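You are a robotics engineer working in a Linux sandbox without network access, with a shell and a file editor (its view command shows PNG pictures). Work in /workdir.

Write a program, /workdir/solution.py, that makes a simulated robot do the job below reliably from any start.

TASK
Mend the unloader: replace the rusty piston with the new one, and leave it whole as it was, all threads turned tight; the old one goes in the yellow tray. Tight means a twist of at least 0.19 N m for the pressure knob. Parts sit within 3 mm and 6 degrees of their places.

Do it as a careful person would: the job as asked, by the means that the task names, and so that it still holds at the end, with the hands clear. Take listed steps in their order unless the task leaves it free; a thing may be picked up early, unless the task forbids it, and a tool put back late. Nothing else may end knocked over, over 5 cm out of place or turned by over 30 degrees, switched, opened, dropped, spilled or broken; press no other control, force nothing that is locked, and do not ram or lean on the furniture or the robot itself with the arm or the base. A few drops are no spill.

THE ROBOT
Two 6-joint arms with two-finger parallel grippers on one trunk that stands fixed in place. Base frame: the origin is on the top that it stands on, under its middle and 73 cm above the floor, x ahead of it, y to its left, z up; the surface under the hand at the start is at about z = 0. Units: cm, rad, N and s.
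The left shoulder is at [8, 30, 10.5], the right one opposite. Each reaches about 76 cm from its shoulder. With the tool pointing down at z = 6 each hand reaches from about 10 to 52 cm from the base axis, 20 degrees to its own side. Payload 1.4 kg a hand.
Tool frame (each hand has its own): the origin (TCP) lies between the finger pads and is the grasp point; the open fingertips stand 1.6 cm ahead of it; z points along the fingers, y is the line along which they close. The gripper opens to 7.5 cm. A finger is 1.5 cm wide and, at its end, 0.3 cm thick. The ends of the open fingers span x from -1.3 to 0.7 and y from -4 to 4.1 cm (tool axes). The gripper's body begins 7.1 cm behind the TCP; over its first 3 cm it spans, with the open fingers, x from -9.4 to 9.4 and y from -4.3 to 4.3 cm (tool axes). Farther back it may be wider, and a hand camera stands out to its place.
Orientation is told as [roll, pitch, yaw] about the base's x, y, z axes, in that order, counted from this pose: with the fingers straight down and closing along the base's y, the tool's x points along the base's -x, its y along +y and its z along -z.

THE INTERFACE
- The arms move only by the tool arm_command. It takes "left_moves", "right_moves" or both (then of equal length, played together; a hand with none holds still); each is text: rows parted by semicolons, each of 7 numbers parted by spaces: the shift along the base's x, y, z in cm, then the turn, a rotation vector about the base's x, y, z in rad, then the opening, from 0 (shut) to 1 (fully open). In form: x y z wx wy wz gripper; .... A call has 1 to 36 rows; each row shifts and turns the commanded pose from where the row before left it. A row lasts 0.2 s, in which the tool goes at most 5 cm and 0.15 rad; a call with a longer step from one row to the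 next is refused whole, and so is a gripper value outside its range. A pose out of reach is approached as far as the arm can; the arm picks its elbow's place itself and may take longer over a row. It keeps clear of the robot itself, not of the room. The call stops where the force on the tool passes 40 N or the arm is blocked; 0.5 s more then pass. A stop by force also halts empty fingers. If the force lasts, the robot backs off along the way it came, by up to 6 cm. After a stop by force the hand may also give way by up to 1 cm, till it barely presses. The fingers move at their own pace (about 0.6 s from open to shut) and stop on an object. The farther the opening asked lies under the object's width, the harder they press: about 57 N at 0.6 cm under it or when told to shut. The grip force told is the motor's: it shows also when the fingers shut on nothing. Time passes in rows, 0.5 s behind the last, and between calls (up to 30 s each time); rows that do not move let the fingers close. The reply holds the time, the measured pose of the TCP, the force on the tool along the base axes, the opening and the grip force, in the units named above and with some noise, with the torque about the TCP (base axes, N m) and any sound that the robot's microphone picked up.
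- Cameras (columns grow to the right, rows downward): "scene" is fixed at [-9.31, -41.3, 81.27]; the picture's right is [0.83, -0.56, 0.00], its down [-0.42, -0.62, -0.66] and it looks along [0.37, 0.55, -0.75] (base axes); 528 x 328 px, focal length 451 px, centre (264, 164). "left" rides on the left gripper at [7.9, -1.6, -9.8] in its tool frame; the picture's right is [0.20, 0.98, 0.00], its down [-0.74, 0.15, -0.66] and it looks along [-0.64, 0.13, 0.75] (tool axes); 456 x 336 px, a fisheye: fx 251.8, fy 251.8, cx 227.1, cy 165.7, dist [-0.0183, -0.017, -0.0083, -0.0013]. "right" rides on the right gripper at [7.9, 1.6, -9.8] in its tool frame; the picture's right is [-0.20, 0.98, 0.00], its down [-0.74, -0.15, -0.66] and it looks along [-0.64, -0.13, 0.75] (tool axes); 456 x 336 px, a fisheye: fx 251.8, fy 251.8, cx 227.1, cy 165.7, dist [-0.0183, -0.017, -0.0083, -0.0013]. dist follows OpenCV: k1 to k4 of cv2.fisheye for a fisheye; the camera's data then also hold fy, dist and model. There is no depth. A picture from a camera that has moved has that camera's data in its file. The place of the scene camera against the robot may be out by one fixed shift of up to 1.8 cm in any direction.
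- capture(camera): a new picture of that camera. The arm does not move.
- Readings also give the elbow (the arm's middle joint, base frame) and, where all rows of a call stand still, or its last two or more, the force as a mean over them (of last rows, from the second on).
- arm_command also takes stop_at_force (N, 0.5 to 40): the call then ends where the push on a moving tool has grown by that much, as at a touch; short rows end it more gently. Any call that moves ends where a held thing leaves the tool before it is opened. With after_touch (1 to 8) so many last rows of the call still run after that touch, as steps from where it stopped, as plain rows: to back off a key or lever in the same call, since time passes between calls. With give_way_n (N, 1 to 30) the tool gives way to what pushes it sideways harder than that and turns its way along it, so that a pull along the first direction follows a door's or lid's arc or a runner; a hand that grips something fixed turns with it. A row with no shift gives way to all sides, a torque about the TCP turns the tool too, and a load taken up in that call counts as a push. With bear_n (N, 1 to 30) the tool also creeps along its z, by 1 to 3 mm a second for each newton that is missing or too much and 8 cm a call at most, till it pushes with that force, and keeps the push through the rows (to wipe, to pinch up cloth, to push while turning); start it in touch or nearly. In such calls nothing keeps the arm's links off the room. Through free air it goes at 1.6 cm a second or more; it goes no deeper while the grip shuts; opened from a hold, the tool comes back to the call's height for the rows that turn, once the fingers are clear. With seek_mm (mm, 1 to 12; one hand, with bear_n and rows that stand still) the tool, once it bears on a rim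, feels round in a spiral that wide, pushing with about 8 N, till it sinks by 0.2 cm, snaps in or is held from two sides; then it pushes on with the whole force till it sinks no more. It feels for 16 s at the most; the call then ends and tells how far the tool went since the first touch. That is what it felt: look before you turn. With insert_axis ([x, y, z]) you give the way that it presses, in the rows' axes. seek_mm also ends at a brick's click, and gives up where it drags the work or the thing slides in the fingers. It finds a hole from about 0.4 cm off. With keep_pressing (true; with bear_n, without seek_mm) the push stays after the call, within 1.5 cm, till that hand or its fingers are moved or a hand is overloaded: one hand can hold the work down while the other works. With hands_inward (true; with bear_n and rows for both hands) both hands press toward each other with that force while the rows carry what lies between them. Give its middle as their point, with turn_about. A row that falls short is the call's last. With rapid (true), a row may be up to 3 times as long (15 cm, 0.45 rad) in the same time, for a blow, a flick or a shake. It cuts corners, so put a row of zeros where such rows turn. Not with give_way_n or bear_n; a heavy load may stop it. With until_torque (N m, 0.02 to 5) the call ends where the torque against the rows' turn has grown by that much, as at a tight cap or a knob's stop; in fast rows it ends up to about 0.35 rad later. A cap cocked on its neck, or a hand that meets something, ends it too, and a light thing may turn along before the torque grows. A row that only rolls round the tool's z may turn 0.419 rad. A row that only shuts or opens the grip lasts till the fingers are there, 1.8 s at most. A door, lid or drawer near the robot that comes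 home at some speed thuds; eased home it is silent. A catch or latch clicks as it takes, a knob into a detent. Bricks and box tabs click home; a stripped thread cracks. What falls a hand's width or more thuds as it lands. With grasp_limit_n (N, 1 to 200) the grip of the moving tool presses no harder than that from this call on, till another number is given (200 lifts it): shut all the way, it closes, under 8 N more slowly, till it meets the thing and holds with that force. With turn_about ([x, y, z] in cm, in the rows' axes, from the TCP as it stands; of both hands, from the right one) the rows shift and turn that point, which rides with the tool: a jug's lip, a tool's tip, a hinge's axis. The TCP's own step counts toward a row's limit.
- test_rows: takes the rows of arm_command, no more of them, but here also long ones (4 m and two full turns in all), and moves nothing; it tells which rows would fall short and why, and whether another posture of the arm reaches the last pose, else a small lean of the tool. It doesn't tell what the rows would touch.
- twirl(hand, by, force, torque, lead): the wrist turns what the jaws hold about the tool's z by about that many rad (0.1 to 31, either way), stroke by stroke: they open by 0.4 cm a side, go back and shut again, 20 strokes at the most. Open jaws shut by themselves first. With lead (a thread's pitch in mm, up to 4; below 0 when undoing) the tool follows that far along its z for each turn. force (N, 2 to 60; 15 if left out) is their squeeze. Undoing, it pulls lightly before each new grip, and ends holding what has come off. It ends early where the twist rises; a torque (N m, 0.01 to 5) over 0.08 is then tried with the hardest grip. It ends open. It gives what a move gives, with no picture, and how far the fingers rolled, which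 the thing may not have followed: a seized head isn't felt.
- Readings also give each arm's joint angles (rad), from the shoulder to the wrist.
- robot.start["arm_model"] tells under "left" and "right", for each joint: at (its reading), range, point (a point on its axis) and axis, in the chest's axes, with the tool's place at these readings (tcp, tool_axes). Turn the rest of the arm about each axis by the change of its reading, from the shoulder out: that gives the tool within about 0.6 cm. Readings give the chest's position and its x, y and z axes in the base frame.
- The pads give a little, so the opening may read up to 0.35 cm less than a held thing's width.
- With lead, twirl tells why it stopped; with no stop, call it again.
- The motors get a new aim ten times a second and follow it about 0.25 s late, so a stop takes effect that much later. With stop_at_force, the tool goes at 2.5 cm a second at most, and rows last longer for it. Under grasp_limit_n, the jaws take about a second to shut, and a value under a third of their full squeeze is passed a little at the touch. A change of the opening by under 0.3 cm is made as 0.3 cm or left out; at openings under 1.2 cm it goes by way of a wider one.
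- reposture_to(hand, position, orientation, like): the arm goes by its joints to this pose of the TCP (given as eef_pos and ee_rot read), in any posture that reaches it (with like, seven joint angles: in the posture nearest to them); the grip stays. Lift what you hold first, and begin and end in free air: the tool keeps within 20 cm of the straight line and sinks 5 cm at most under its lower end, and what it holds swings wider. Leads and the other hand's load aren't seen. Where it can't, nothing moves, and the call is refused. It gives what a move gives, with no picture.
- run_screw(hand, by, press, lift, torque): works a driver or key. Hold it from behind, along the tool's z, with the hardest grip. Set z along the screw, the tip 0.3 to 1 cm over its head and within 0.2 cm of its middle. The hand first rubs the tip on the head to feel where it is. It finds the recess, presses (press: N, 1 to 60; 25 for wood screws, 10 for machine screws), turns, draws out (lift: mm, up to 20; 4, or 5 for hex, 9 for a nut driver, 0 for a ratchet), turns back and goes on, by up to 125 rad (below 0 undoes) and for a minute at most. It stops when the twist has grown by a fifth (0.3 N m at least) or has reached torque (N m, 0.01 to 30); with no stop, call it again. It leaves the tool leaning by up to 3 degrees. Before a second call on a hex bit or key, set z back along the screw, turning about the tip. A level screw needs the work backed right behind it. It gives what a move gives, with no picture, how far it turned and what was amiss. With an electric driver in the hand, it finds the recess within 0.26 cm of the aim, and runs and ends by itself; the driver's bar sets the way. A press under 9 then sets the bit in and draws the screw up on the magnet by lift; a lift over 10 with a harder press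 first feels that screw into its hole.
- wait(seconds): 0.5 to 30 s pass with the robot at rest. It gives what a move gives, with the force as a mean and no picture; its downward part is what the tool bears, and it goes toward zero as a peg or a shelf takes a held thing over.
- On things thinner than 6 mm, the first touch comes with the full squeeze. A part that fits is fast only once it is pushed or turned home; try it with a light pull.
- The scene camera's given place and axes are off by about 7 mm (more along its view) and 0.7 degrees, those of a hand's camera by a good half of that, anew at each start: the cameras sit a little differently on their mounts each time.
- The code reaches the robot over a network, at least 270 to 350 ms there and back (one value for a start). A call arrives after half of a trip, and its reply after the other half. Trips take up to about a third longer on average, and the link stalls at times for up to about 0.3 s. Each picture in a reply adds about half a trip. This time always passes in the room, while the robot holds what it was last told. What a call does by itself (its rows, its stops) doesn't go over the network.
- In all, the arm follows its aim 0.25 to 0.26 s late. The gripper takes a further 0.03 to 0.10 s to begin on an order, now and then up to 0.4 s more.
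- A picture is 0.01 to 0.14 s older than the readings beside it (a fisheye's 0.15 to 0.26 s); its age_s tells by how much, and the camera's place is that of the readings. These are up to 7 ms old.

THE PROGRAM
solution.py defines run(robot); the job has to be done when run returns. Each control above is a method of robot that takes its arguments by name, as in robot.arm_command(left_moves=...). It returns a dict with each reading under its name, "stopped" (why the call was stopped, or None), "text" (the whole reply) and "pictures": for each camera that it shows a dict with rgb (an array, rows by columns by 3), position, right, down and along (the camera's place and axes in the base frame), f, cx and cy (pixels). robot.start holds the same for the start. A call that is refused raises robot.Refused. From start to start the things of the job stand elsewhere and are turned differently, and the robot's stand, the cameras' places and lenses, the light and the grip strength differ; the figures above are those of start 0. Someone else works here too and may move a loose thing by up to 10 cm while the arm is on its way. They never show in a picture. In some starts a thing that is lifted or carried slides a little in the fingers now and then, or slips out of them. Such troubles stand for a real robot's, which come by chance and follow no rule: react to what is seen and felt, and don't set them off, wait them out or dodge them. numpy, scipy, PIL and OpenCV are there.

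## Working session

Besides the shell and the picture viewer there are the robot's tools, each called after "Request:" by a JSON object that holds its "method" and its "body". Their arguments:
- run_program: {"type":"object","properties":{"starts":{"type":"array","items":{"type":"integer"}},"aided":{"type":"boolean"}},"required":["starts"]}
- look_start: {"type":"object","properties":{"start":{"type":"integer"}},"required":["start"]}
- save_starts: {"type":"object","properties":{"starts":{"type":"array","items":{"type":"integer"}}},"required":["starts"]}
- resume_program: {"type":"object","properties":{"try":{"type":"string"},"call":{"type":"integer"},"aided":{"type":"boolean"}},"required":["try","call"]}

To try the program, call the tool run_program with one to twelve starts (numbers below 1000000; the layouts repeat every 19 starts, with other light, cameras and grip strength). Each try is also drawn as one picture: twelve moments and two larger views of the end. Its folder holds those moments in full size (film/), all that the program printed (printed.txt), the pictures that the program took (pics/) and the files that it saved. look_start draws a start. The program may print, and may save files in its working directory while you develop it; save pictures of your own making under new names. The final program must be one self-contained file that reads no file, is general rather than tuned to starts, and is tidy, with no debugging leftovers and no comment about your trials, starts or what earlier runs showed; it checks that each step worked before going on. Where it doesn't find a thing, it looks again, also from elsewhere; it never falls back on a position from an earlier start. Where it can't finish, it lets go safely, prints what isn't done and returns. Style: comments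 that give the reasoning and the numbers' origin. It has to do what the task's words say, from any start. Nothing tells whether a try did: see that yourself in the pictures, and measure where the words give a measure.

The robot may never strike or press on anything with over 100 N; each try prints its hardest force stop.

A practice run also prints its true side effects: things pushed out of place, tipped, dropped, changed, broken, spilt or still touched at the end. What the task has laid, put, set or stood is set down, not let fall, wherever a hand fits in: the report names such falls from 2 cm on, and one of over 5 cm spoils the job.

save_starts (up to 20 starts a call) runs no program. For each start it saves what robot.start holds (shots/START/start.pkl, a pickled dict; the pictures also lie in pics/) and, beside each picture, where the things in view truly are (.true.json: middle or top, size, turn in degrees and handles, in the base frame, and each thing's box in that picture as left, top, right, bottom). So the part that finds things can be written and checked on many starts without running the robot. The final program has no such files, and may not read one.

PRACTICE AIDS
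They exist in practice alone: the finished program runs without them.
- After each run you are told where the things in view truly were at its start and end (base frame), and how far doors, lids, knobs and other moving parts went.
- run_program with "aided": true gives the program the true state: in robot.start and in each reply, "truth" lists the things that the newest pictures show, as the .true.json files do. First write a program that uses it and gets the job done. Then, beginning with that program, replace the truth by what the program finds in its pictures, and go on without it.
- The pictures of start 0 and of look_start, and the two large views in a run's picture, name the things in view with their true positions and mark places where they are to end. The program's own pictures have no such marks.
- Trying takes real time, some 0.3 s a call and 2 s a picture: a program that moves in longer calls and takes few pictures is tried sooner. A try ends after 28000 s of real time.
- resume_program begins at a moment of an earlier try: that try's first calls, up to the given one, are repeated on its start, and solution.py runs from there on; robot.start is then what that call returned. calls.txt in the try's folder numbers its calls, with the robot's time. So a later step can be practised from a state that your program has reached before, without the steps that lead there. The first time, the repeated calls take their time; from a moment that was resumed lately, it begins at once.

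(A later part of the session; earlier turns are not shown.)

```bash
cd /workdir && cat src/10_basics.py src/40_arm.py
```

```text
"""Replace the rusty piston of the unloader valve and put the valve together again.

From the bottom up the valve is: body, piston, guide, spring, knob (see its leaflet).
Only the knob has a thread; the other parts lie loose under it.

The joint readings are degrees off and the parts fit within 2 mm, so each arm is
first calibrated on the valve with its own camera. After that every grasp and every
fit is aimed by a close picture, ended by touch and checked before the next step.

Lengths are in cm and angles in rad, in the base frame unless a comment says otherwise.
Sizes of things were measured in calibrated close pictures and by the grip's opening.
"""
from collections import namedtuple
from contextlib import suppress
from copy import copy
from dataclasses import dataclass
from itertools import chain, islice, product

import cv2
import numpy as np
from scipy.optimize import least_squares
from scipy.spatial.transform import Rotation


class Failed(Exception):
    """The job cannot go on."""


class Blocked(Failed):
    """A hand does not get where it should."""


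class Lost(Exception):
    """A part has left the fingers, or is not where it was thought to be. Tells where that was."""


# ---------------------------------------------------------------------------- geometry

X, Y, UP = np.eye(3)
TOOL_DOWN = np.diag([-1.0, 1.0, -1.0])  # the tool's axes at roll = pitch = yaw = 0


def turn(vector):
    """The matrix of a rotation vector."""
    return cv2.Rodrigues(np.asarray(vector, float))[0]


def turn_of(matrix):
    """The rotation vector of a matrix."""
    return cv2.Rodrigues(matrix)[0].ravel()


def length(vectors):
    return np.linalg.norm(vectors, axis=-1)


def unit(vectors):
    return vectors / (length(vectors)[..., None] + 1e-12)


def at(place, z):
    """The point over or under a place at height z."""
    return np.array([place[0], place[1], z], float)


def apart(a, b):
    """The level distance between places."""
    return length(np.asarray(a)[..., :2] - np.asarray(b)[..., :2])


def wrapped(angle, period=2 * np.pi):
    return (angle + period / 2) % period - period / 2


def heading(angle):
    return np.stack([np.cos(angle), np.sin(angle), np.zeros_like(angle)], -1)


def direction(vector):
    return np.arctan2(vector[1], vector[0])


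def grid(xs, ys, zs=(0.0,)):
    return np.stack(np.meshgrid(xs, ys, zs, indexing="ij"), -1).reshape(-1, 3).astype(float)


def span(half, step):
    """Evenly spaced values from -half to half."""
    return np.linspace(-half, half, 2 * round(half / step) + 1)


@dataclass
class Solid:
    """A stack of cylinders, each (radius, from, to) along an axis that starts at the foot."""

    sections: tuple
    foot: np.ndarray
    axis: np.ndarray

    @property
    def middle(self):
        return self.foot + max(high for _, _, high in self.sections) / 2 * self.axis

    @property
    def tilt(self):
        return np.arccos(np.clip(self.axis[2], -1, 1))

    def in_axes(self, position, axes):
        return Solid(self.sections, (self.foot - position) @ axes, self.axis @ axes)

    def from_axes(self, position, axes):
        return Solid(self.sections, position + axes @ self.foot, axes @ self.axis)

    def extent(self, direction):
        """How far it reaches from its middle along a direction."""
        cosine = self.axis @ direction
        return (self.foot - self.middle) @ direction + max(
            end * cosine + radius * np.sqrt(max(1 - cosine ** 2, 0)) for radius, *ends in self.sections for end in ends)

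    def _split(self, vectors):
        along = vectors @ self.axis
        return along, vectors - along[..., None] * self.axis

    def distance(self, points):
        """How far each point lies outside (below 0: inside)."""
        along, across = self._split(points - self.foot)
        gaps = []
        for radius, low, high in self.sections:
            out = np.stack([length(across) - radius, np.maximum(low - along, along - high)], -1)
            gaps.append(length(np.maximum(out, 0)) + np.minimum(out.max(-1), 0))
        return np.min(gaps, 0)

    def crosses(self, eye, points, margin=0.0, beyond=False):
        """Which sight lines meet the solid before their point (with beyond: anywhere)."""
        eye_along, eye_across = self._split(eye - self.foot)
        along, across = self._split(points - eye)
        along = np.where(abs(along) < 1e-9, 1e-9, along)
        nearest = -(across @ eye_across) / (length(across) ** 2 + 1e-12)
        met = np.zeros(along.shape, bool)
        for radius, low, high in self.sections:
            a, b = (low - margin - eye_along) / along, (high + margin - eye_along) / along
            first = np.maximum(np.minimum(a, b), 0)
            last = np.minimum(np.maximum(a, b), np.inf if beyond else 1)
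            gap = length(eye_across + np.clip(nearest, first, last)[..., None] * across)
            met |= (first < last) & (gap < radius + margin)
        return met

    def skin(self):
        """Points on the rims, enough to keep the solid clear of other things."""
        side = unit(np.cross(self.axis, X if abs(self.axis[0]) < 0.7 else Y))
        ring = heading(np.arange(12) * np.pi / 6) @ [side, np.cross(self.axis, side), self.axis]
        return np.vstack([self.foot + end * self.axis + radius * ring
                          for radius, *ends in self.sections for end in ends])


# -------------------------------------------------------------------------- the things

# Picture layers. A thing is higher in its layer than what lies round it. STEEL is the
# brightness with either sign, since polished steel mirrors whatever is near.
BRIGHT, DARK, RED, BLUE, YELLOW, GREEN, STEEL = range(7)


SPARE = 1.3  # what the open fingers leave on each side of a part


@dataclass(eq=False)
class Part:
    name: str
    sections: tuple  # cylinders (radius, from, to), counted from the foot
    layer: int  # the layer that its outline shows in
    marks: tuple  # circles on it, (radius, height, layer): the layer is higher above or within
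    tint: float  # its blue layer over its bright one
    sure: float  # the contrast from which an outline counts as the part
    tilts: tuple  # the angles from upright at which it can lie after a fall
    width: float  # what the grip reads on it
    hold: float  # height of the TCP over the foot in a grasp from above
    pinch: float  # how far from the foot a leaning hand takes it
    seat: float  # height of the foot when it sits in the valve
    entry: float  # height of the foot where the tightest fit begins
    clear: float  # height of the foot from which it is free to move sideways
    band: tuple = None  # a green ring round it: radius, from, to
    reversible: bool = False  # both ends are alike
    place: str = "valve"  # or "bench" (which takes in the tray), or "hand"
    solid: Solid = None  # where it is, if known and not in a hand

    @property
    def height(self):
        return max(high for _, _, high in self.sections)

    @property
    def opening(self):
        return 2 * (max(radius for radius, _, _ in self.sections) + SPARE)

    def placed(self, foot, axis=UP):
        return Solid(self.sections, np.asarray(foot, float), np.asarray(axis, float))

    def about(self, middle, axis):
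        return self.placed(middle - self.height / 2 * axis, axis)


PISTON = ((0.89, 0.0, 1.15), (0.57, 1.15, 4.3))
DISC_RADIUS, DISC_HEIGHT = 1.107, 5.95  # the red disc on the knob, over the knob's foot
NECK_TOP = 5.6
KNOB_SEAT = 4.4  # the knob's foot when it is screwed home
THREAD_TRAVEL, THREAD_PITCH = 0.6, 0.15
THREAD_TURN = 2 * np.pi * THREAD_TRAVEL / THREAD_PITCH  # four turns


def make_parts():
    """Knob, spring, guide, rusty piston and new piston.

    The fingertips stand 1.6 cm ahead of the TCP. The holds keep them 0.25 cm over the
    valve's neck (piston, guide), over the guide (spring) and 0.9 cm over the foot (knob).
    """
    piston = dict(sections=PISTON, tilts=(1.66,), width=1.1, hold=4.45, pinch=3.1,
                  seat=3.0, entry=NECK_TOP, clear=NECK_TOP)
    # The new piston mirrors the bench. What shows of it is its dark green O-ring and
    # the light on its chamfers.
    glints = ((0.89, 0.25, GREEN), (0.89, 0.36, DARK), (0.89, 0.82, BRIGHT), (0.89, 1.14, BRIGHT),
              (0.63, 1.15, DARK), (0.58, 4.17, BRIGHT), (0.48, 4.3, DARK))
    return (
        Part("knob", ((2.24, 0.0, 5.7), (1.8, 5.7, DISC_HEIGHT)), DARK, ((DISC_RADIUS, DISC_HEIGHT, RED),),
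             tint=0.0, sure=0.55, tilts=(np.pi / 2, np.pi), width=4.4, hold=2.5, pinch=3.8,
             seat=KNOB_SEAT + THREAD_TRAVEL, entry=NECK_TOP, clear=9.7),
        Part("spring", ((1.21, 0.0, 2.95), (1.27, 0.17, 2.83)), BLUE, ((0.92, 2.95, DARK),),
             tint=0.7, sure=0.45, tilts=(np.pi / 2,), width=2.55, hold=2.3, pinch=1.9,
             seat=6.5, entry=6.9, clear=7.4, reversible=True),
        Part("guide", ((0.95, 0.0, 0.7), (1.475, 0.7, 1.57), (0.85, 1.57, 1.95)), BRIGHT,
             ((0.61, 0.0, DARK), (1.475, 1.48, BRIGHT), (0.61, 1.95, DARK)),
             tint=-0.1, sure=0.5, tilts=(0.93, np.pi / 2, np.pi), width=2.88, hold=2.65, pinch=1.2,
             seat=4.8, entry=7.4, clear=7.4),
        Part("rusty piston", layer=DARK, marks=(), tint=-0.7, sure=0.5, **piston),
        Part("new piston", layer=STEEL, marks=glints, tint=0.0, sure=0.25, band=(0.89, 0.36, 0.72),
             place="bench", **piston),
    )


PLATE_HALF, PLATE_TOP = (3.215, 5.617), 0.3
WASHER_AT, WASHER_RADIUS = (2.2, 4.5, 0.515), 0.576
TRAY_HALF, TRAY_FLOOR, TRAY_RIM = (5.0, 6.5), 0.4, 2.2


@dataclass
class Valve:
    """The valve's body, bolted to the bench. Its ports lie along its own y."""

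    foot: np.ndarray
    yaw: float

    @property
    def axes(self):
        return turn(self.yaw * UP)

    def solids(self):
        ports = Solid(((1.35, -4.8, 4.8),), at(self.foot, 2.0), self.axes[:, 1])
        return [ports, Solid(((2.75, 0.6, 3.7), (2.1, 3.7, 4.4), (1.7, 4.4, NECK_TOP)), self.foot, UP)]


# ---------------------------------------------------------------------------- the hand

FULL_OPENING = 7.5
FINGERTIP = 1.6
# A finger's outline as its own camera sees it, in tool axes, with y counted from its pad:
# down the outer front edge, round the tip and back along the pad's rear edge.
FINGER_OUTLINE = np.array([
    [0.79, 2.14, -4.9], [0.8, 1.35, -3.0], [0.77, 0.66, -1.29], [0.74, 0.46, 0.0],
    [0.7, 0.21, 1.52], [0.56, -0.01, 1.59], [-0.43, -0.03, 1.54], [-1.76, -0.03, 0.0],
    [-3.05, 0.05, -1.5], [-4.37, 0.14, -3.0]])


def finger_section(z):
    """The rear edge (tool x) and the thickness of a finger, which is a wedge, at tool z."""
    rear = -0.45 - 0.86 * (FINGERTIP - z)
    return rear, np.interp(z, FINGER_OUTLINE[:5, 2], FINGER_OUTLINE[:5, 1])


def inside_hand(points, opening, margin):
    """Which points, in tool axes, lie within the fingers or the gripper's body."""
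    x, y, z = np.moveaxis(points, -1, 0)
    rear, thickness = finger_section(z)
    out = abs(y) - opening / 2
    finger = ((z < FINGERTIP + margin) & (rear - margin < x) & (x < 0.8 + margin)
              & (-margin < out) & (out < thickness + margin))
    return finger | ((z < -5.0) & (x < 1.5) & (abs(y) < 7.0))


def hand_points(opening):
    """Points on the hand's skin in tool axes; the body's box is that of the robot's data."""
    points = []
    for z in np.arange(FINGERTIP, -7.0, -0.85):
        rear, thickness = finger_section(z)
        pads = opening / 2 + np.array([0.0, thickness])
        points.append(grid(np.linspace(rear, 0.8, 2 + int(-rear)), np.r_[pads, -pads], [z]))
    points.append(grid(span(9.4, 1.2), span(4.3, 1.1), [-7.1]))
    points.append(grid([-9.4, 0.0, 9.4], [-4.3, 4.3], [-10.0, -13.0]))
    points.append(grid([-9.4, 0.0], [-4.3, 4.3], [-17.0, -21.0]))
    return np.vstack(points)


def downward(pitch):
    """The way down in tool axes. With a pitch over 0 the camera's side is the low one."""
    return np.array([np.sin(pitch), 0.0, np.cos(pitch)])


def finger_depth(pitch):
    return (FINGER_OUTLINE @ downward(pitch)).max()


def least_height(pitch):
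    """How high the TCP has to stay over a floor, for the fingers' sake and for the body's."""
    return max(finger_depth(pitch) + 0.15, 9.4 * abs(np.sin(pitch)) - 7.1 * np.cos(pitch) + 0.7)


def landing(part, load):
    """The tool's pitch for setting a load (a Solid in tool axes) down, and the tilt that it then has.

    That is the most upright of its resting tilts that the hand can give it. None of the
    parts tips over from 0.2 rad, so that much may be left for it to rock the rest of the way.
    """
    upright, by_its_ends = np.arctan2(-load.axis[0], -load.axis[2]), abs(load.axis[1]) > 0.5
    for tilt, lacking in product((0.0, *part.tilts), (0.0, 0.1, 0.2)):
        pitch = upright - np.sign(upright) * (tilt + lacking)
        depth = load.middle @ downward(pitch) + load.extent(downward(pitch))
        if not by_its_ends and abs(pitch) < 0.9 and depth > least_height(pitch) - 0.1:
            return pitch, tilt
    return 0.0, part.tilts[0]


# ----------------------------------------------------------------------------- the arms

NEAR_FOOT = 20.0  # nearer to its foot an arm may be in its own hand's way
TRANSIT = 7.0  # nothing travels lower, since the knob (6 cm) may have been moved into the way

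# Where the hand's tip is (the TCP, or the foot of the part that it holds), how far the
# hand is turned from pointing away from its shoulder, and its tilt as a rotation vector.
Pose = namedtuple("Pose", "point spin tilt", defaults=[np.zeros(3)])
# A camera pose that the valve gave, how well it is known, and the joint angles read with it.
Sighting = namedtuple("Sighting", "eye axes whitening angles")


class Arm:
    """One arm: its model, the model's calibration, and its moves in true coordinates."""

    def __init__(self, robot, side):
        self.robot, self.side = robot, side
        model = robot.start["arm_model"][side]
        chest = np.array(robot.start["chest position"])
        self.joints = [n for n, (low, high) in enumerate(model["range"]) if high > low]
        self.home, self.limits, points, axes = (
            np.array(model[key], float)[self.joints] for key in ("at", "range", "point", "axis"))
        self.pivots, self.hinges = points + chest, unit(axes)
        self.home_tool = (model["tcp"] + chest,
                          Rotation.from_matrix(np.transpose(model["tool_axes"])).as_matrix())
        self.base = self.pivots[0]

        self.other = None
        self.out = False  # only one arm is over the bench; the other keeps to its rest pose
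        self.uncalibrate()
        self.empty()
        self.take_readings(robot.start)
        self.aim = self.read  # the commanded pose, in the readings' terms
        self.trim = np.zeros(6)  # how far it has to lie off the wanted pose, for sag and friction
        self.grip = self.opening

        picture, (position, axes) = robot.start["pictures"][side], self.read
        self.told_mount = ((picture["position"] - position) @ axes, axes.T @ picture_axes(picture))
        self.mount, self.first_view = self.told_mount, View(picture)

    # --- model

    def forward(self, angles):
        """The tool's position and axes at these joint angles, and the Jacobian."""
        spin, shift, hinges, pivots = np.eye(3), np.zeros(3), [], []
        for hinge, pivot, angle in zip(self.hinges, self.pivots, angles - self.home):
            hinges.append(spin @ hinge)
            pivots.append(spin @ pivot + shift)
            spin = spin @ turn(hinge * angle)
            shift = pivots[-1] - spin @ pivot
        position = spin @ self.home_tool[0] + shift
        jacobian = np.hstack([np.cross(hinges, position - pivots), hinges]).T
        return position, spin @ self.home_tool[1], jacobian

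    def inverse(self, position, axes):
        """The joint angles for a tool pose, and whether they reach it."""
        angles = self.home.copy()
        for joint, angle in ((0, self.bearing(position)), (5, self.spin_of(position, axes))):
            angles[joint] += angle * np.sign(self.hinges[joint][2])
        for _ in range(25):
            now, now_axes, jacobian = self.forward(angles)
            error = np.r_[position - now, turn_of(axes @ now_axes.T)]
            if length(error[:3]) < 1e-3 and length(error[3:]) < 1e-4:
                return angles, True
            step = np.linalg.lstsq(jacobian, error, rcond=None)[0]
            angles += step * min(1, 0.5 / abs(step).max())
        return angles, False

    def bearing(self, point):
        return direction(point - self.base)

    def spin_of(self, point, axes):
        return wrapped(direction(np.cross(axes[:, 1], UP) - axes[:, 0]) - self.bearing(point))

    def tool(self, read=None):
        """The tool's true position and axes, now or at an earlier reading."""
        position, axes, _ = self.forward(self.inverse(*(read or self.read))[0] + self.offsets)
        return position + self.shift, axes

    def as_read(self, position, axes):
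        """What the readings show when the tool truly is at this pose."""
        return self.forward(self.inverse(position - self.shift, axes)[0] - self.offsets)[:2]

    def uncalibrate(self):
        self.offsets, self.shift = np.zeros(6), np.zeros(3)  # the errors of the readings
        self.sightings = []

    def calibrate(self, valve):
        """Find the joint offsets and the shift that explain all sightings of the valve."""
        pivot = at(valve.foot, NECK_TOP)
        # The wrist's joints carry the error of several degrees that the robot's data tell of.
        # The first joint also takes up the error in the valve's yaw.
        sigma = np.r_[np.radians([3.0, 0.5, 0.5, 4.0, 2.5, 2.5]), 4.0, 4.0, 4.0]

        def misses(scaled):
            errors, rows = scaled * sigma, [scaled]
            for sighting in self.sightings:
                position, axes, _ = self.forward(sighting.angles + errors[:6])
                spin = axes @ self.mount[1] @ sighting.axes.T
                seems = position + errors[6:] + axes @ self.mount[0] + spin @ (pivot - sighting.eye)
                rows.append(sighting.whitening @ np.r_[seems - pivot, turn_of(spin)])
            return np.concatenate(rows)

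        result = least_squares(misses, np.r_[self.offsets, self.shift] / sigma, loss="soft_l1", f_scale=2.0)
        self.offsets, self.shift = np.split(result.x * sigma, [6])

    def rebase(self, valve):
        """The valve as this arm's readings place it, which beats the first picture's guess.

        So the valve takes over the turn and the level shift that the calibration gave the arm.
        """
        way, yaw = valve.foot - self.tool()[0], -self.offsets[0] * self.hinges[0][2]
        self.offsets[0] = 0.0
        self.shift += at(self.read[0] - self.tool()[0], 0.0)
        return Valve(at(self.read[0] + turn(yaw * UP) @ way, 0.0), valve.yaw + yaw)

    def note_sighting(self, view, information):
        # Play in the joints leaves about 0.6 mm and 0.15 degrees that no offset explains.
        spread = np.linalg.inv(information + 1e-3 * np.eye(6)) + np.diag(np.repeat([0.06, 0.003], 3) ** 2)
        whitening = np.linalg.cholesky(np.linalg.inv(spread)).T
        self.sightings.append(Sighting(view.eye, view.axes, whitening, self.inverse(*self.read)[0]))

    # --- poses of the tip

    def empty(self):
        self.load, self.pitch, self.tip = None, 0.0, np.zeros(3)

    def hold(self, part, load):
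        """Note the Solid in the fingers (tool axes).

        Poses now tell where its underside is, and count as untilted at the pitch for setting it down.
        """
        self.load, self.pitch = load, landing(part, load)[0]
        self.tip = load.middle + load.extent(downward(self.pitch)) * downward(self.pitch)

    def tool_at(self, pose):
        axes = (turn(pose.tilt) @ turn((self.bearing(pose.point) + pose.spin) * UP)
                @ TOOL_DOWN @ turn(-self.pitch * Y))
        return pose.point - axes @ self.tip, axes

    def pose(self):
        position, axes = self.tool()
        point, axes = position + axes @ self.tip, axes @ turn(self.pitch * Y)
        tilt = unit(np.cross(axes[:, 2], UP)) * np.arccos(np.clip(-axes[2, 2], -1, 1))
        return Pose(point, self.spin_of(point, turn(-tilt) @ axes), tilt)

    def slack(self, pose):
        """How far the joints stay from their limits at a pose (below 0: out of reach)."""
        position, axes = self.tool_at(pose)
        angles, reached = self.inverse(position - self.shift, axes)
        angles -= self.offsets
        return min((angles - self.limits[:, 0]).min(), (self.limits[:, 1] - angles).min()) if reached else -0.15

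    def leaned(self, pose, most):
        """The pose with the outward lean that it needs to be reached, or None beyond the most.

        The wrist cannot point the fingers straight down high above the bench or far out.
        """
        lean = 0.0
        while lean <= most:
            tried = pose._replace(tilt=pose.tilt + lean * np.cross(heading(self.bearing(pose.point)), UP))
            lacking = 0.035 - self.slack(tried)
            if lacking <= 0:
                return tried
            lean += np.clip(0.7 * lacking, 0.008, 0.1)
        return None

    def path(self, start, end, step=2.5, lean=0.8, angle=0.13):
        """Poses, one for each row, along a line that bends only round the arm's foot; None if out of reach."""
        swing = end.spin + self.bearing(end.point) - start.spin - self.bearing(start.point)
        count = int(np.ceil(max(length(end.point - start.point) / step, 1,
                                np.hypot(swing, length(end.tilt - start.tilt)) / angle)))
        poses = []
        least = min(apart(start.point, self.base), apart(end.point, self.base), NEAR_FOOT)
        for share in np.arange(1, count + 1) / count:
            point, spin, tilt = (a + share * (b - a) for a, b in zip(start, end))
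            point += max(least - apart(point, self.base), 0.0) * heading(self.bearing(point))
            poses.append(self.leaned(Pose(point, spin, tilt), lean))
            if poses[-1] is None:
                return None
        return poses

    def skin(self, pose, opening=None):
        """Points on the hand and on what it holds, at a pose."""
        points = hand_points(self.opening if opening is None else opening)
        if self.load is not None:
            points = np.vstack([points, self.load.skin()])
        position, axes = self.tool_at(pose)
        return position + points @ axes.T

    def held(self):
        """The Solid in the fingers, in the base frame."""
        return self.load.from_axes(*self.tool())

    # --- commands

    def take_readings(self, reply):
        def reading(name):
            return np.array(reply[f"{self.side}_{name}"], float)

        self.read = reading("eef_pos"), Rotation.from_euler("xyz", reading("ee_rot")).as_matrix() @ TOOL_DOWN
        self.opening, self.twist = float(reading("opening")), reading("wrist_torque")[2]

    def moves(self, rows):
        return {f"{self.side}_moves": ";".join(
            " ".join(f"{number:.5f}" for number in [*row, self.grip / FULL_OPENING]) for row in rows)}

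    def steps_to(self, poses):
        """The shifts and turns that take the command through poses, and the command then."""
        steps, aim = [], self.aim
        for pose in poses:
            position, axes = self.as_read(*self.tool_at(pose))
            before, aim = aim, (position + self.trim[:3], turn(self.trim[3:]) @ axes)
            steps.append(np.r_[aim[0] - before[0], turn_of(aim[1] @ before[1].T)])
        return steps, aim

    def permits(self, pose):
        """Whether the hand can come down to a pose without meeting the robot itself; the robot knows."""
        over = pose._replace(point=at(pose.point, max(pose.point[2], TRANSIT + FINGERTIP)))
        legs = [self.path(self.pose(), over, step=8.0, angle=0.5), self.path(over, pose, step=4.0)]
        if None in legs:
            return False
        answer = self.robot.test_rows(**self.moves(self.steps_to(chain(*legs))[0]))["text"]
        return ("robot's body" if self.other.out else "would meet") not in answer  # that one will make way

    def send(self, rows, **options):
        """Play rows of shifts and turns. False if they were stopped or fell short."""
        for first in range(0, len(rows), 36):
            reply = self.robot.arm_command(**self.moves(rows[first:first + 36]), **options)
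            self.take_readings(reply)
            whole = not reply["stopped"] and "out of reach" not in reply["text"]
            if not whole:
                self.aim = self.read  # the robot has done the same
            if self.load is not None and (self.opening < 0.5 or "left the tool" in reply["text"]):
                place = self.held().middle
                self.empty()
                raise Lost(place)
            if not whole:
                return False
        return True

    def follow(self, poses, **options):
        """Move through the poses, a row for each unless that would be too long."""
        rows, longest = [], np.array([4.5, 0.4 if options.get("rapid") else 0.145])
        steps, self.aim = self.steps_to(poses)
        for step in steps:
            count = 1 + int(max(length(step.reshape(2, 3)) / longest))
            rows += [step / count] * count
        return self.send(rows, **options)

    def error(self, pose):
        """The shift and the turn that the hand lacks to a pose."""
        now, (position, axes) = self.tool(), self.tool_at(pose)
        return np.r_[position - now[0], turn_of(axes @ now[1].T)]

    def settle(self, pose, within, tries=5):
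        """Trim the command until the tip is so near the pose; sticking joints need some tries."""
        for _ in range(tries):
            miss = self.pose().point - pose.point
            error = self.error(pose)
            if length(miss[:2]) < within and abs(miss[2]) < 1.3 * within and length(error[3:]) < 0.015:
                return
            unexplained = error - self.steps_to([pose])[0][0]
            self.trim = np.clip(self.trim + unexplained, *np.outer([-1, 1], np.repeat([1.5, 0.06], 3)))
            self.follow([pose])

    def set_grip(self, opening, expected=None):
        self.grip = opening
        for _ in range(2):  # the fingers are sometimes late
            self.send([np.zeros(6)])
            if abs(self.opening - (expected or opening)) < 0.22:
                return True
        return False

    def look(self):
        picture = self.robot.capture(camera=self.side)["pictures"][self.side]
        # A picture tells the tool's latest pose through the camera's place.
        axes = picture_axes(picture) @ self.told_mount[1].T
        self.read = picture["position"] - axes @ self.told_mount[0], axes
        return self.placed(View(picture, self.mount, self.opening), self.tool())

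    def view_from(self, pose):
        """A View that serves to tell what the camera would see from a pose."""
        view = self.placed(copy(self.first_view), self.tool_at(pose))
        view.opening = FULL_OPENING
        return view

    def placed(self, view, tool):
        view.mount = self.mount
        view.eye, view.axes = tool[0] + tool[1] @ self.mount[0], tool[1] @ self.mount[1]
        return view
```

```bash
cd /workdir && cat src/50_bench.py src/55_plan.py
```

```text
# ---------------------------------------------------------------------------- the bench

LEAFLET_SLOPE = 0.42  # how far its face leans back for each cm of height, at the least
OWN_HALF_WIDTH = 25.0  # the tape lines lie so far from the valve; beyond them is other work
NEIGHBOUR_HEIGHT, NEIGHBOUR_LEAFLETS = 7.5, 18.0  # its tallest thing; its leaflets' x from the valve
TRUNK = Solid(((6.0, 0.0, 10.0), (3.5, 10.0, 90.0)), np.zeros(3), UP)
ARM_FEET = [Solid(((4.0, 0.0, 12.0),), foot, UP) for foot in grid([6.0], [30.0, -30.0])]
ARM_PLATE_HALF = (3.7, 10.2)

PLAIN = 1.45  # so many times a part's least contrast is more than anything else on the bench has
IN_VALVE = 0.35  # the contrast from which a part counts as seen in the valve

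Tray = namedtuple("Tray", "centre yaw")
Edge = namedtuple("Edge", "point normal")  # the leaflet's foot; the normal points into it


def box_distance(points, centre, yaw, half, top):
    local = (points - at(centre, 0.0)) @ turn(yaw * UP)
    out = np.concatenate([abs(local[..., :2]) - half, local[..., 2:] - top], -1)
    return length(np.maximum(out, 0)) + np.minimum(out.max(-1), 0)


class Bench:
    """What stands on the bench, as far as it has been seen."""

    def __init__(self, valve, parts):
        self.valve, self.parts, self.tray = valve, parts, None
        # Until it is seen, the leaflet counts as standing as near as leaves room to work.
        self.leaflet = Edge(valve.foot + 7.0 * X, X)

    def solids(self, without=None):
        return self.valve.solids() + [part.solid for part in self.parts
                                      if part.solid is not None and part is not without]

    def room(self, places):
        """How far places lie inside this job's part of the bench."""
        level = places * [1, 1, 0]
        gaps = [box_distance(level, column.foot, 0.0, ARM_PLATE_HALF, 9.0) for column in ARM_FEET]
        return np.min(gaps + [(self.leaflet.point - places) @ self.leaflet.normal, places[..., 0] - 2.0,
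                              OWN_HALF_WIDTH + 2.0 - abs(places[..., 1] - self.valve.foot[1]),
                              TRUNK.distance(level + 5 * UP)], 0)

    def to_tray(self, points):
        if self.tray is None:
            return np.full(points.shape[:-1], np.inf)
        return box_distance(points, *self.tray, TRAY_HALF, TRAY_RIM)

    def to_tray_wall(self, points):
        """The wall slopes in by about 0.6 cm."""
        return np.maximum(abs(self.to_tray(points - 20 * UP) + 0.3) - 0.3, points[..., 2] - TRAY_RIM)

    def to_plate(self, points):
        return box_distance(points, self.valve.foot, self.valve.yaw, PLATE_HALF, 1.0)

    def floor(self, places):
        """The points on which things stand at these places."""
        level = places * [1, 1, 0]
        return level + np.where(self.to_tray(level) < 0, TRAY_FLOOR, 0.0)[..., None] * UP

    def clearance(self, points, without=None):
        """The least distance from the points to anything but the bench top."""
        inside = OWN_HALF_WIDTH + 1.0 - abs(points[:, 1] - self.valve.foot[1])
        leaflet = LEAFLET_SLOPE * points[:, 2] + np.where(
            inside > 0, (self.leaflet.point - points) @ self.leaflet.normal,
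            self.valve.foot[0] + NEIGHBOUR_LEAFLETS - points[:, 0])
        neighbours = np.maximum(inside, points[:, 2] - NEIGHBOUR_HEIGHT)
        gaps = [solid.distance(points) for solid in self.solids(without) + [TRUNK, *ARM_FEET]]
        return np.min(gaps + [0.9 * leaflet, neighbours, self.to_tray_wall(points), self.to_plate(points)])

    def places(self, step):
        """A grid over this job's part of the bench."""
        places = self.valve.foot + grid(span(36.0, step), span(OWN_HALF_WIDTH, step))
        return places[self.room(places) > 0]

    def colour(self, view):
        """Scale the view's layers to the bench top, where enough of it shows."""
        places = self.places(1.5)
        places = places[(self.to_tray(places) > 1) & (self.to_plate(places) > 1)]
        balance(view, places[view.sees(places, self.solids())])
        return view


def balance(view, places):
    if len(places) > 20:
        columns, rows = view.project(places).astype(int).T
        view.set_colours(np.median(view.rgb[rows, columns], 0))


def find_leaflet(views, bench):
    """The straight line beyond the valve where grey bench turns into white paper, or None."""
    best, best_score = None, 12.0
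    for yaw in span(0.24, 0.03):
        normal = heading(yaw)
        feet = bench.valve.foot + np.arange(5.0, 28.0, 0.2)[:, None] * X
        points = feet[:, None] + span(15.0, 1.0)[:, None] * np.cross(UP, normal)
        scores = np.zeros(len(feet))
        for view in views:
            before, beyond = (view.value(BRIGHT, points + gap * normal) for gap in (-0.6, 0.5))
            paper = (before < 1.35) & (view.value(YELLOW, points + 0.5 * normal) < 0.45 * beyond)
            scores += (np.clip((beyond - before) / 0.4, -1, 1) * paper * view.sees(points)).sum(1)
        if scores.max() > best_score:
            best, best_score = Edge(feet[np.argmax(scores)], normal), scores.max()
    return best


def find_tray(views, bench):
    """The rectangle of the tray's size that covers the most yellow and the least bare bench."""
    step = 0.4
    xs, ys = np.arange(0.0, 60.0, step), bench.valve.foot[1] + span(OWN_HALF_WIDTH + 6, step)
    # At half its height the tray's near and far side overhang its outline alike.
    points = grid(xs, ys, [TRAY_RIM / 2]).reshape(len(xs), len(ys), 3)
    votes = np.zeros(points.shape[:2])
    for view in views:
        bright, yellowness, redness = (view.value(layer, points) for layer in (BRIGHT, YELLOW, RED))
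        yellow = (yellowness > 0.55 * bright) & (bright > 0.4) & (view.value(GREEN, points) > 0)
        bare = (abs(yellowness) + abs(redness) < 0.2) & (abs(bright - 1) < 0.35)
        votes += (1.0 * yellow - bare) * view.sees(points, bench.solids()) * (bench.room(points) > -3)
    votes = np.clip(votes, -1, 1).astype(np.float32)
    # The tape lines and the valve's brass cannot fill a third of the rectangle.
    best, best_score = None, 0.35
    window = grid(span(9.2, step), span(9.2, step))
    for yaw in np.arange(0, np.pi, 0.07):
        shape = box_distance(window, np.zeros(3), yaw, np.add(TRAY_HALF, 0.3), 1.0) < 0
        shape = shape.reshape(round(np.sqrt(len(window))), -1) / shape.sum()
        scores = cv2.filter2D(votes, -1, shape, borderType=cv2.BORDER_CONSTANT)
        if scores.max() > best_score:
            best, best_score = Tray(at(points.reshape(-1, 3)[np.argmax(scores)], 0.0), yaw), scores.max()
    if best is not None and bench.tray is not None:
        # Where only a part of it shows, the known place is the better one as long as it fits.
        if votes[box_distance(points, *bench.tray, np.add(TRAY_HALF, 0.3), 9.0) < 0].mean() > best_score - 0.05:
            return bench.tray
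    return best


def free_pixels(view, bench, part, solids):
    """A mask of the pixels that show neither the hand nor another known thing."""
    columns, rows = (np.arange(1.0, size, 3.0) for size in view.size)
    places = view.on_level(grid(columns, rows)[:, :2], 0.0)
    free = (view.sees(places, bench.solids(without=part) + [TRUNK, *ARM_FEET, *solids], margin=0.4)
            & (bench.room(places) > 0.4) & (bench.to_plate(places) > 0.4))
    free = cv2.resize(np.float32(free.reshape(len(columns), -1).T), tuple(view.size),
                      interpolation=cv2.INTER_NEAREST)
    if part.layer == STEEL:  # any edge counts for steel, so those of tray, tape and brass must go
        yellow = np.uint8(view.layers[YELLOW] > 0.4 * view.layers[BRIGHT] + 0.1)
        free *= 1 - cv2.dilate(cv2.erode(yellow, np.ones((2, 2))), np.ones((7, 7)))
    return free


def colours_agree(view, part, solid):
    """Whether a match has the part's tint, and a red disc at its near end just if the part has one there."""
    inside = (solid.skin() + solid.middle) / 2
    tint = np.median(view.value(BLUE, inside) / (view.value(BRIGHT, inside) + 0.02))
    if abs(np.clip(tint, -0.7, 0.7) - part.tint) > 0.35:
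        return False
    side = np.sign((view.eye - solid.middle) @ solid.axis)
    end = solid.middle + side * part.height / 2 * solid.axis
    shows = side * unit(view.eye - end) @ solid.axis > 0.25 and view.sees(end[None])[0]
    if not shows or RED not in [layer for _, _, layer in part.marks]:
        return True
    return is_red(*(view.value(layer, end) for layer in (RED, GREEN, BRIGHT))) == (side > 0)


def resting(part, tilt, yaw, place):
    """The part as it stands or lies on a point, with its middle over it."""
    solid = part.about(place, np.cos(tilt) * UP + np.sin(tilt) * heading(yaw))
    return part.placed(solid.foot + solid.extent(-UP) * UP, solid.axis)


def matches(view, part, bench, near, radius, attitudes, free):
    """The part's best contrast and Solid for each attitude and each tile of the bench round a place."""
    tiles = near + grid(*[3.0 * span(np.ceil(radius / 3.0 - 0.5), 1.0)] * 2)
    for tile in bench.floor(tiles[(apart(tiles, near) < radius + 1.0) & (bench.room(tiles) > -1.0)]):
        pixel = length(tile - view.eye) / view.focal[0]  # its width in cm there
        if pixel > 0.14 or not view.sees(tile + grid([-1, 1], [-1, 1], [0.0, part.height])).any():
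            continue
        shifts = grid(*[span(1.5, 1.8 * pixel)] * 2)
        for tilt, yaw in attitudes:
            solid = resting(part, tilt, yaw, tile)
            outline = part_outline(part, solid, view.eye, step=0.3)
            pixels, normals = view.edges(outline)
            # Within a tile each point moves in the picture along a nearly straight line.
            slopes = np.array([view.project(outline.points + way / 2) - view.project(outline.points - way / 2)
                               for way in (X, Y)])
            scores = contrast(view, outline, pixels + np.tensordot(shifts[:, :2], slopes, 1), normals, 1.3, free)
            if scores.max() > 0.6 * part.sure:
                yield scores.max(), part.placed(solid.foot + shifts[np.argmax(scores)], solid.axis)


def find_part(view, part, bench, near, radius, fallen=True, likely=UP, solids=()):
    """The part on the bench within a radius of a place: its contrast and its Solid (or None).

    With fallen it may also lie or stand on its head; any but the likely axis has to fit better.
    """
    free = free_pixels(view, bench, part, solids)
    best = part.sure, None
    for tilt in (0.0, *part.tilts)[:None if fallen else 1]:
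        yaws = np.arange(28) * np.pi / 14 if tilt % np.pi else [0.0]
        found = sorted(matches(view, part, bench, near, radius, [(tilt, yaw) for yaw in yaws], free),
                       key=lambda match: -match[0])
        for solid in islice((solid for _, solid in found if colours_agree(view, part, solid)), 5):
            yaw_doubt = 0.15 if tilt % np.pi else 1e-3
            solid = fit_part(view, part, solid, [0.3, 0.3, 0.15, 1e-3, 1e-3, yaw_doubt], reaches=(3, 2, 2))
            if part.reversible and solid.axis @ likely < -0.5:
                solid = part.about(solid.middle, -solid.axis)
            outline = part_outline(part, solid, view.eye)
            pixels, normals = view.edges(outline)
            score = contrast(view, outline, pixels[None], normals, 1.3, free)[0]
            score *= 1.0 if solid.axis @ likely > 0.95 else 0.9 if tilt < np.pi else 0.8
            if score > best[0]:
                best = score, solid
    return best


def find_in_valve(view, part, bench):
    """The part where it sits in the valve, or on top of what is in there: its contrast and Solid."""
    solids, foot = bench.solids(without=part), bench.valve.foot
    best = 0.0, None
    for z in np.arange(part.seat - 0.8, part.clear + 0.3, 0.2):
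        solid = part.placed(at(foot, z))
        outline = part_outline(part, solid, view.eye)
        outline = kept(outline, view.sees(outline.points, solids, margin=-0.1))
        if len(outline.points) < 15:
            continue
        play = np.clip(0.3 * (z - part.seat), 0.08, 0.6)  # the higher it is, the less it is guided
        outline, shift = shifted_onto_edges(view, outline, grid(*[span(play, 0.08)] * 2), 1.3)
        pixels, normals = view.edges(outline)
        score = contrast(view, outline, pixels[None], normals, 1.3)[0] * (1 - 0.3 * length(shift))
        if score > best[0]:
            best = score, part.placed(solid.foot + shift)
    return best


def find_load(view, part, solid, tool_axes):
    """A held part as the picture shows it. It stays square to the pads, but may have slid down."""
    def fitted(start, doubt):
        fit = fit_part(view, part, start, [0.2, 0.03, doubt, 0.003, 0.01, 0.003], tool_axes, reaches=(5, 3, 2, 1.5))
        return sharpness(view, visible(view, part_outline(part, fit, view.eye), ())), fit

    # Along the sight line a shift hardly shows, so the search runs along the way down only.
    outline = visible(view, part_outline(part, solid, view.eye), ())
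    if len(outline.points) < 10:
        return solid
    _, shift = shifted_onto_edges(view, outline, span(1.6, 0.08)[:, None] * UP, 1.3)
    firm, slid = fitted(solid, 0.1), fitted(part.placed(solid.foot + shift, solid.axis), 0.2)
    return slid[1] if slid[0] > 1.1 * firm[0] else firm[1]


def sharpness(view, outline):
    """How strong the edges are that lie right on an outline."""
    pixels, normals = view.edges(outline)
    offsets, strength = strongest_edges(view, outline.layers, pixels, normals, 2)
    return np.mean(np.tanh(np.maximum(strength, 0) / 0.1) / (1 + (offsets / 0.7) ** 2))


# ----------------------------------------------------------------------------- planning

SPINS = span(1.8, 0.15)  # the wrist rolls 2.06 either way
LEANS = (0.3, 0.5, 0.7, -0.3, -0.5, -0.7)  # beyond these the gripper's body is lower than the fingers
SKEWS = (0.4, -0.4, 0.8, -0.8, np.pi / 2)  # the shutting fingers turn a part square, or take it by its ends

# The way that the hand points, its pitch, and how far it is open before it shuts.
Grasp = namedtuple("Grasp", "arm yaw pitch opening")


def raised(arm, pose, height):
    """The pose moved up or down till the lowest point of hand and load is at a height."""
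    return pose._replace(point=pose.point + (height - arm.skin(pose)[:, 2].min()) * UP)


def route(bench, arm, goal):
    """Up, across and down to the goal, as low as is clear of everything; or None."""
    here, opening = arm.pose(), max(arm.opening, arm.grip)
    lowest = max(raised(arm, pose, TRANSIT).point[2] for pose in (here, goal))
    for margin in (1.2, 0.3):
        for height in np.arange(max(lowest, min(here.point[2], goal.point[2])), 24.0, 1.0):
            up, over = (pose._replace(point=at(pose.point, max(height, pose.point[2]))) for pose in (here, goal))
            probes = arm.path(up, over, step=1.0)
            if probes is None:
                break
            skins = (arm.skin(pose, opening) for pose in probes[1:] or probes)
            if all(skin[:, 2].min() > TRANSIT - 0.5 and bench.clearance(skin) > margin for skin in skins):
                legs = [arm.path(here, up, step=1.5), arm.path(up, over), arm.path(over, goal, step=1.5)]
                # A row of standstill at each corner keeps the lagging arm from cutting it.
                return None if None in legs else [pose for leg in legs for pose in leg + leg[-1:]]
    return None


def merit(bench, arm, pose, part, opening, rise=1.0):
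    """How good a pose is for taking or leaving a part; None if the hand does not reach it,
    does not fit there or cannot rise from it."""
    above = arm.leaned(pose._replace(point=pose.point + rise * UP), 0.25) if arm.slack(pose) > 0.03 else None
    if above is None:
        return None
    position, axes = arm.tool_at(pose)
    # The camera's line of sight to the fingers must be free as well.
    sight = np.linspace(0.45, 1.0, 8)[:, None] * arm.mount[0]
    in_valve = apart(pose.point, bench.valve.foot) < 1.0
    points = [hand_points(opening), sight] + ([] if in_valve or arm.load is None else [arm.load.skin()])
    gap = bench.clearance(position + np.vstack(points) @ axes.T, without=part)
    if in_valve:
        gap = min(gap, 0.2)  # the fingertips come that near its neck at any spin
    elif gap < 0.4:
        return None
    return (min(gap, 2.0) - 12 * length(above.tilt - pose.tilt) - length(pose.tilt)
            - 0.15 * abs(pose.spin - arm.pose().spin) - 0.1 * abs(pose.spin))


def ranked(bench, arm, poses, part, openings, rise=1.0):
    """The numbers of the poses that will do, the best first. One opening may stand for all."""
    merits = {n: merit(bench, arm, pose, part, opening, rise)
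              for n, (pose, opening) in enumerate(zip(poses, np.broadcast_to(openings, len(poses)))) if pose}
    for n in sorted((n for n in merits if merits[n] is not None), key=lambda n: -merits[n]):
        if arm.permits(poses[n]):
            yield n


def grasp_pose(grasp, part, solid):
    """The empty hand's pose round a part on the bench; None if the fingers cannot get low enough."""
    closing = heading(grasp.yaw + np.pi / 2)
    point, tilt = solid.foot + part.hold * UP, -grasp.pitch * closing
    if solid.tilt > 0.1 or grasp.pitch:
        pinch, floor = solid.foot + part.pinch * solid.axis, solid.middle[2] - solid.extent(-UP)
        point = pinch - (pinch - solid.middle) @ closing * closing + 0.6 * turn(tilt) @ UP
        point[2] = max(point[2], floor + least_height(grasp.pitch))
        if point[2] - finger_depth(grasp.pitch) > pinch[2] - 0.35:
            return None
    return Pose(point, wrapped(grasp.yaw - grasp.arm.bearing(point)), tilt)


def best_grasp(bench, arm, part, solid, pitches, skews):
    """An arm's best grasp at one of the pitches, or None. On a fallen part a lean has to right it.

    The fingers close across a lying part, or askew to that.
    """
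    bare = copy(arm)
    bare.empty()
    yaws = arm.bearing(solid.middle) + SPINS
    if abs(solid.axis[2]) < 0.99:
        yaws = direction(solid.axis) + np.r_[skews, np.add(skews, np.pi)]
    for spare in (SPARE, SPARE / 2):
        grasps, poses = [], []
        for yaw, pitch in product(yaws, pitches):
            half_width = max(solid.extent(heading(yaw + side)) for side in (np.pi / 2, -np.pi / 2))
            grasp = Grasp(arm, yaw, pitch, 2 * (half_width + spare))
            pose = grasp_pose(grasp, part, solid)
            if pose is not None and grasp.opening < FULL_OPENING and (
                    not pitch or landing(part, solid.in_axes(*bare.tool_at(pose)))[1] < max(solid.tilt - 0.3, 0.1)):
                grasps.append(grasp)
                poses.append(pose)
        for n in ranked(bench, bare, poses, part, [grasp.opening for grasp in grasps]):
            return grasps[n]
    return None


def plan_grasp(bench, arms, part, solid, direct=False):
    """The grasp that best helps to get a part upright into the first of the arms, or None.

    A standing part is taken from above: by that arm, or by the other to pass it on; beyond
    their reach, with a lean. A fallen one is taken with a lean towards its top, so that the
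    opposite lean stands it up; failing that from above, to lay it down turned. With direct,
    only the first of these ways counts.
    """
    above, leaning, askew = ([0.0], [0.0]), (LEANS, [0.0]), ([0.0], SKEWS)
    if solid.tilt < 0.1:
        ways, arms = [above, leaning], arms[:1] if direct else arms
    else:
        ways, arms = [leaning, above, askew], sorted(arms, key=lambda arm: apart(arm.base, solid.middle))
    return next(filter(None, (best_grasp(bench, arm, part, solid, *way)
                              for way in ways[:1 if direct else None] for arm in arms)), None)


def landed(arm, part, pose):
    """The Solid that the load will be when it has been let go at a pose."""
    return resting(part, landing(part, arm.load)[1], direction(arm.tool_at(pose)[1] @ arm.load.axis), pose.point)


def parking_pose(bench, arm, part, arms):
    """Where to set the load down: clear of all else, near the valve, and fit for the next grasp."""
    spots = bench.places(1.5)
    gaps = [bench.room(spots) - 4.5, bench.to_tray(spots) - 3.0, bench.to_plate(spots) - 3.5,
            apart(spots, bench.valve.foot) - 8.0]
    gap = np.min(gaps + [apart(spots, other.solid.middle) - 5.0 for other in bench.parts if other.solid], 0)
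    # An arm works best from 20 to 38 cm from its foot.
    strain = sum(np.maximum(abs(apart(spots, user.base) - 29.0) - 9.0, 0) for user in {arm, arms[0]})
    order = np.argsort(0.2 * apart(spots, bench.valve.foot) + 0.25 * strain - np.minimum(gap, 2.5))
    for spot in spots[order[gap[order] > 0]][:80]:
        poses = [Pose(spot, spin) for spin in SPINS]
        for n in ranked(bench, arm, poses, part, part.opening):
            solid = landed(arm, part, poses[n])
            if plan_grasp(bench, arms, part, solid, direct=True):
                return poses[n]
            if abs(solid.axis[2]) > 0.99:  # another spin would leave it just the same
                break
    return None


def tray_pose(bench, arm, part):
    """Where to set the load down in the tray, as near its middle as the arm reaches; or None."""
    offsets = grid(span(2.0, 1.0), span(3.5, 1.75), [TRAY_FLOOR]) @ turn(bench.tray.yaw * UP).T
    for lean, offset in product((0.0, 0.3), offsets[np.argsort(length(offsets))]):
        poses = [arm.leaned(Pose(bench.tray.centre + offset, spin), lean) for spin in SPINS]
        for n in ranked(bench, arm, poses, part, part.opening):
            return poses[n]
    return None


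def viewpoints(bench, arms, places):
    """Poses from which a hand's camera looks over the bench: arm, pose and which places show well."""
    for arm, place, spin in product(arms, bench.places(6.0), (0.0, 1.3, -1.3)):
        pose = arm.leaned(Pose(at(place, 12.0), spin), 0.6) if NEAR_FOOT < apart(place, arm.base) < 50 else None
        if pose is not None and bench.clearance(arm.skin(pose, FULL_OPENING)) > 1.5:
            view = arm.view_from(pose)
            # At 28 cm a pixel is 1.1 mm, a tenth of the piston's stem.
            yield arm, pose, view.sees(places + UP, bench.solids(), 1.0) & (length(places - view.eye) < 28)
```

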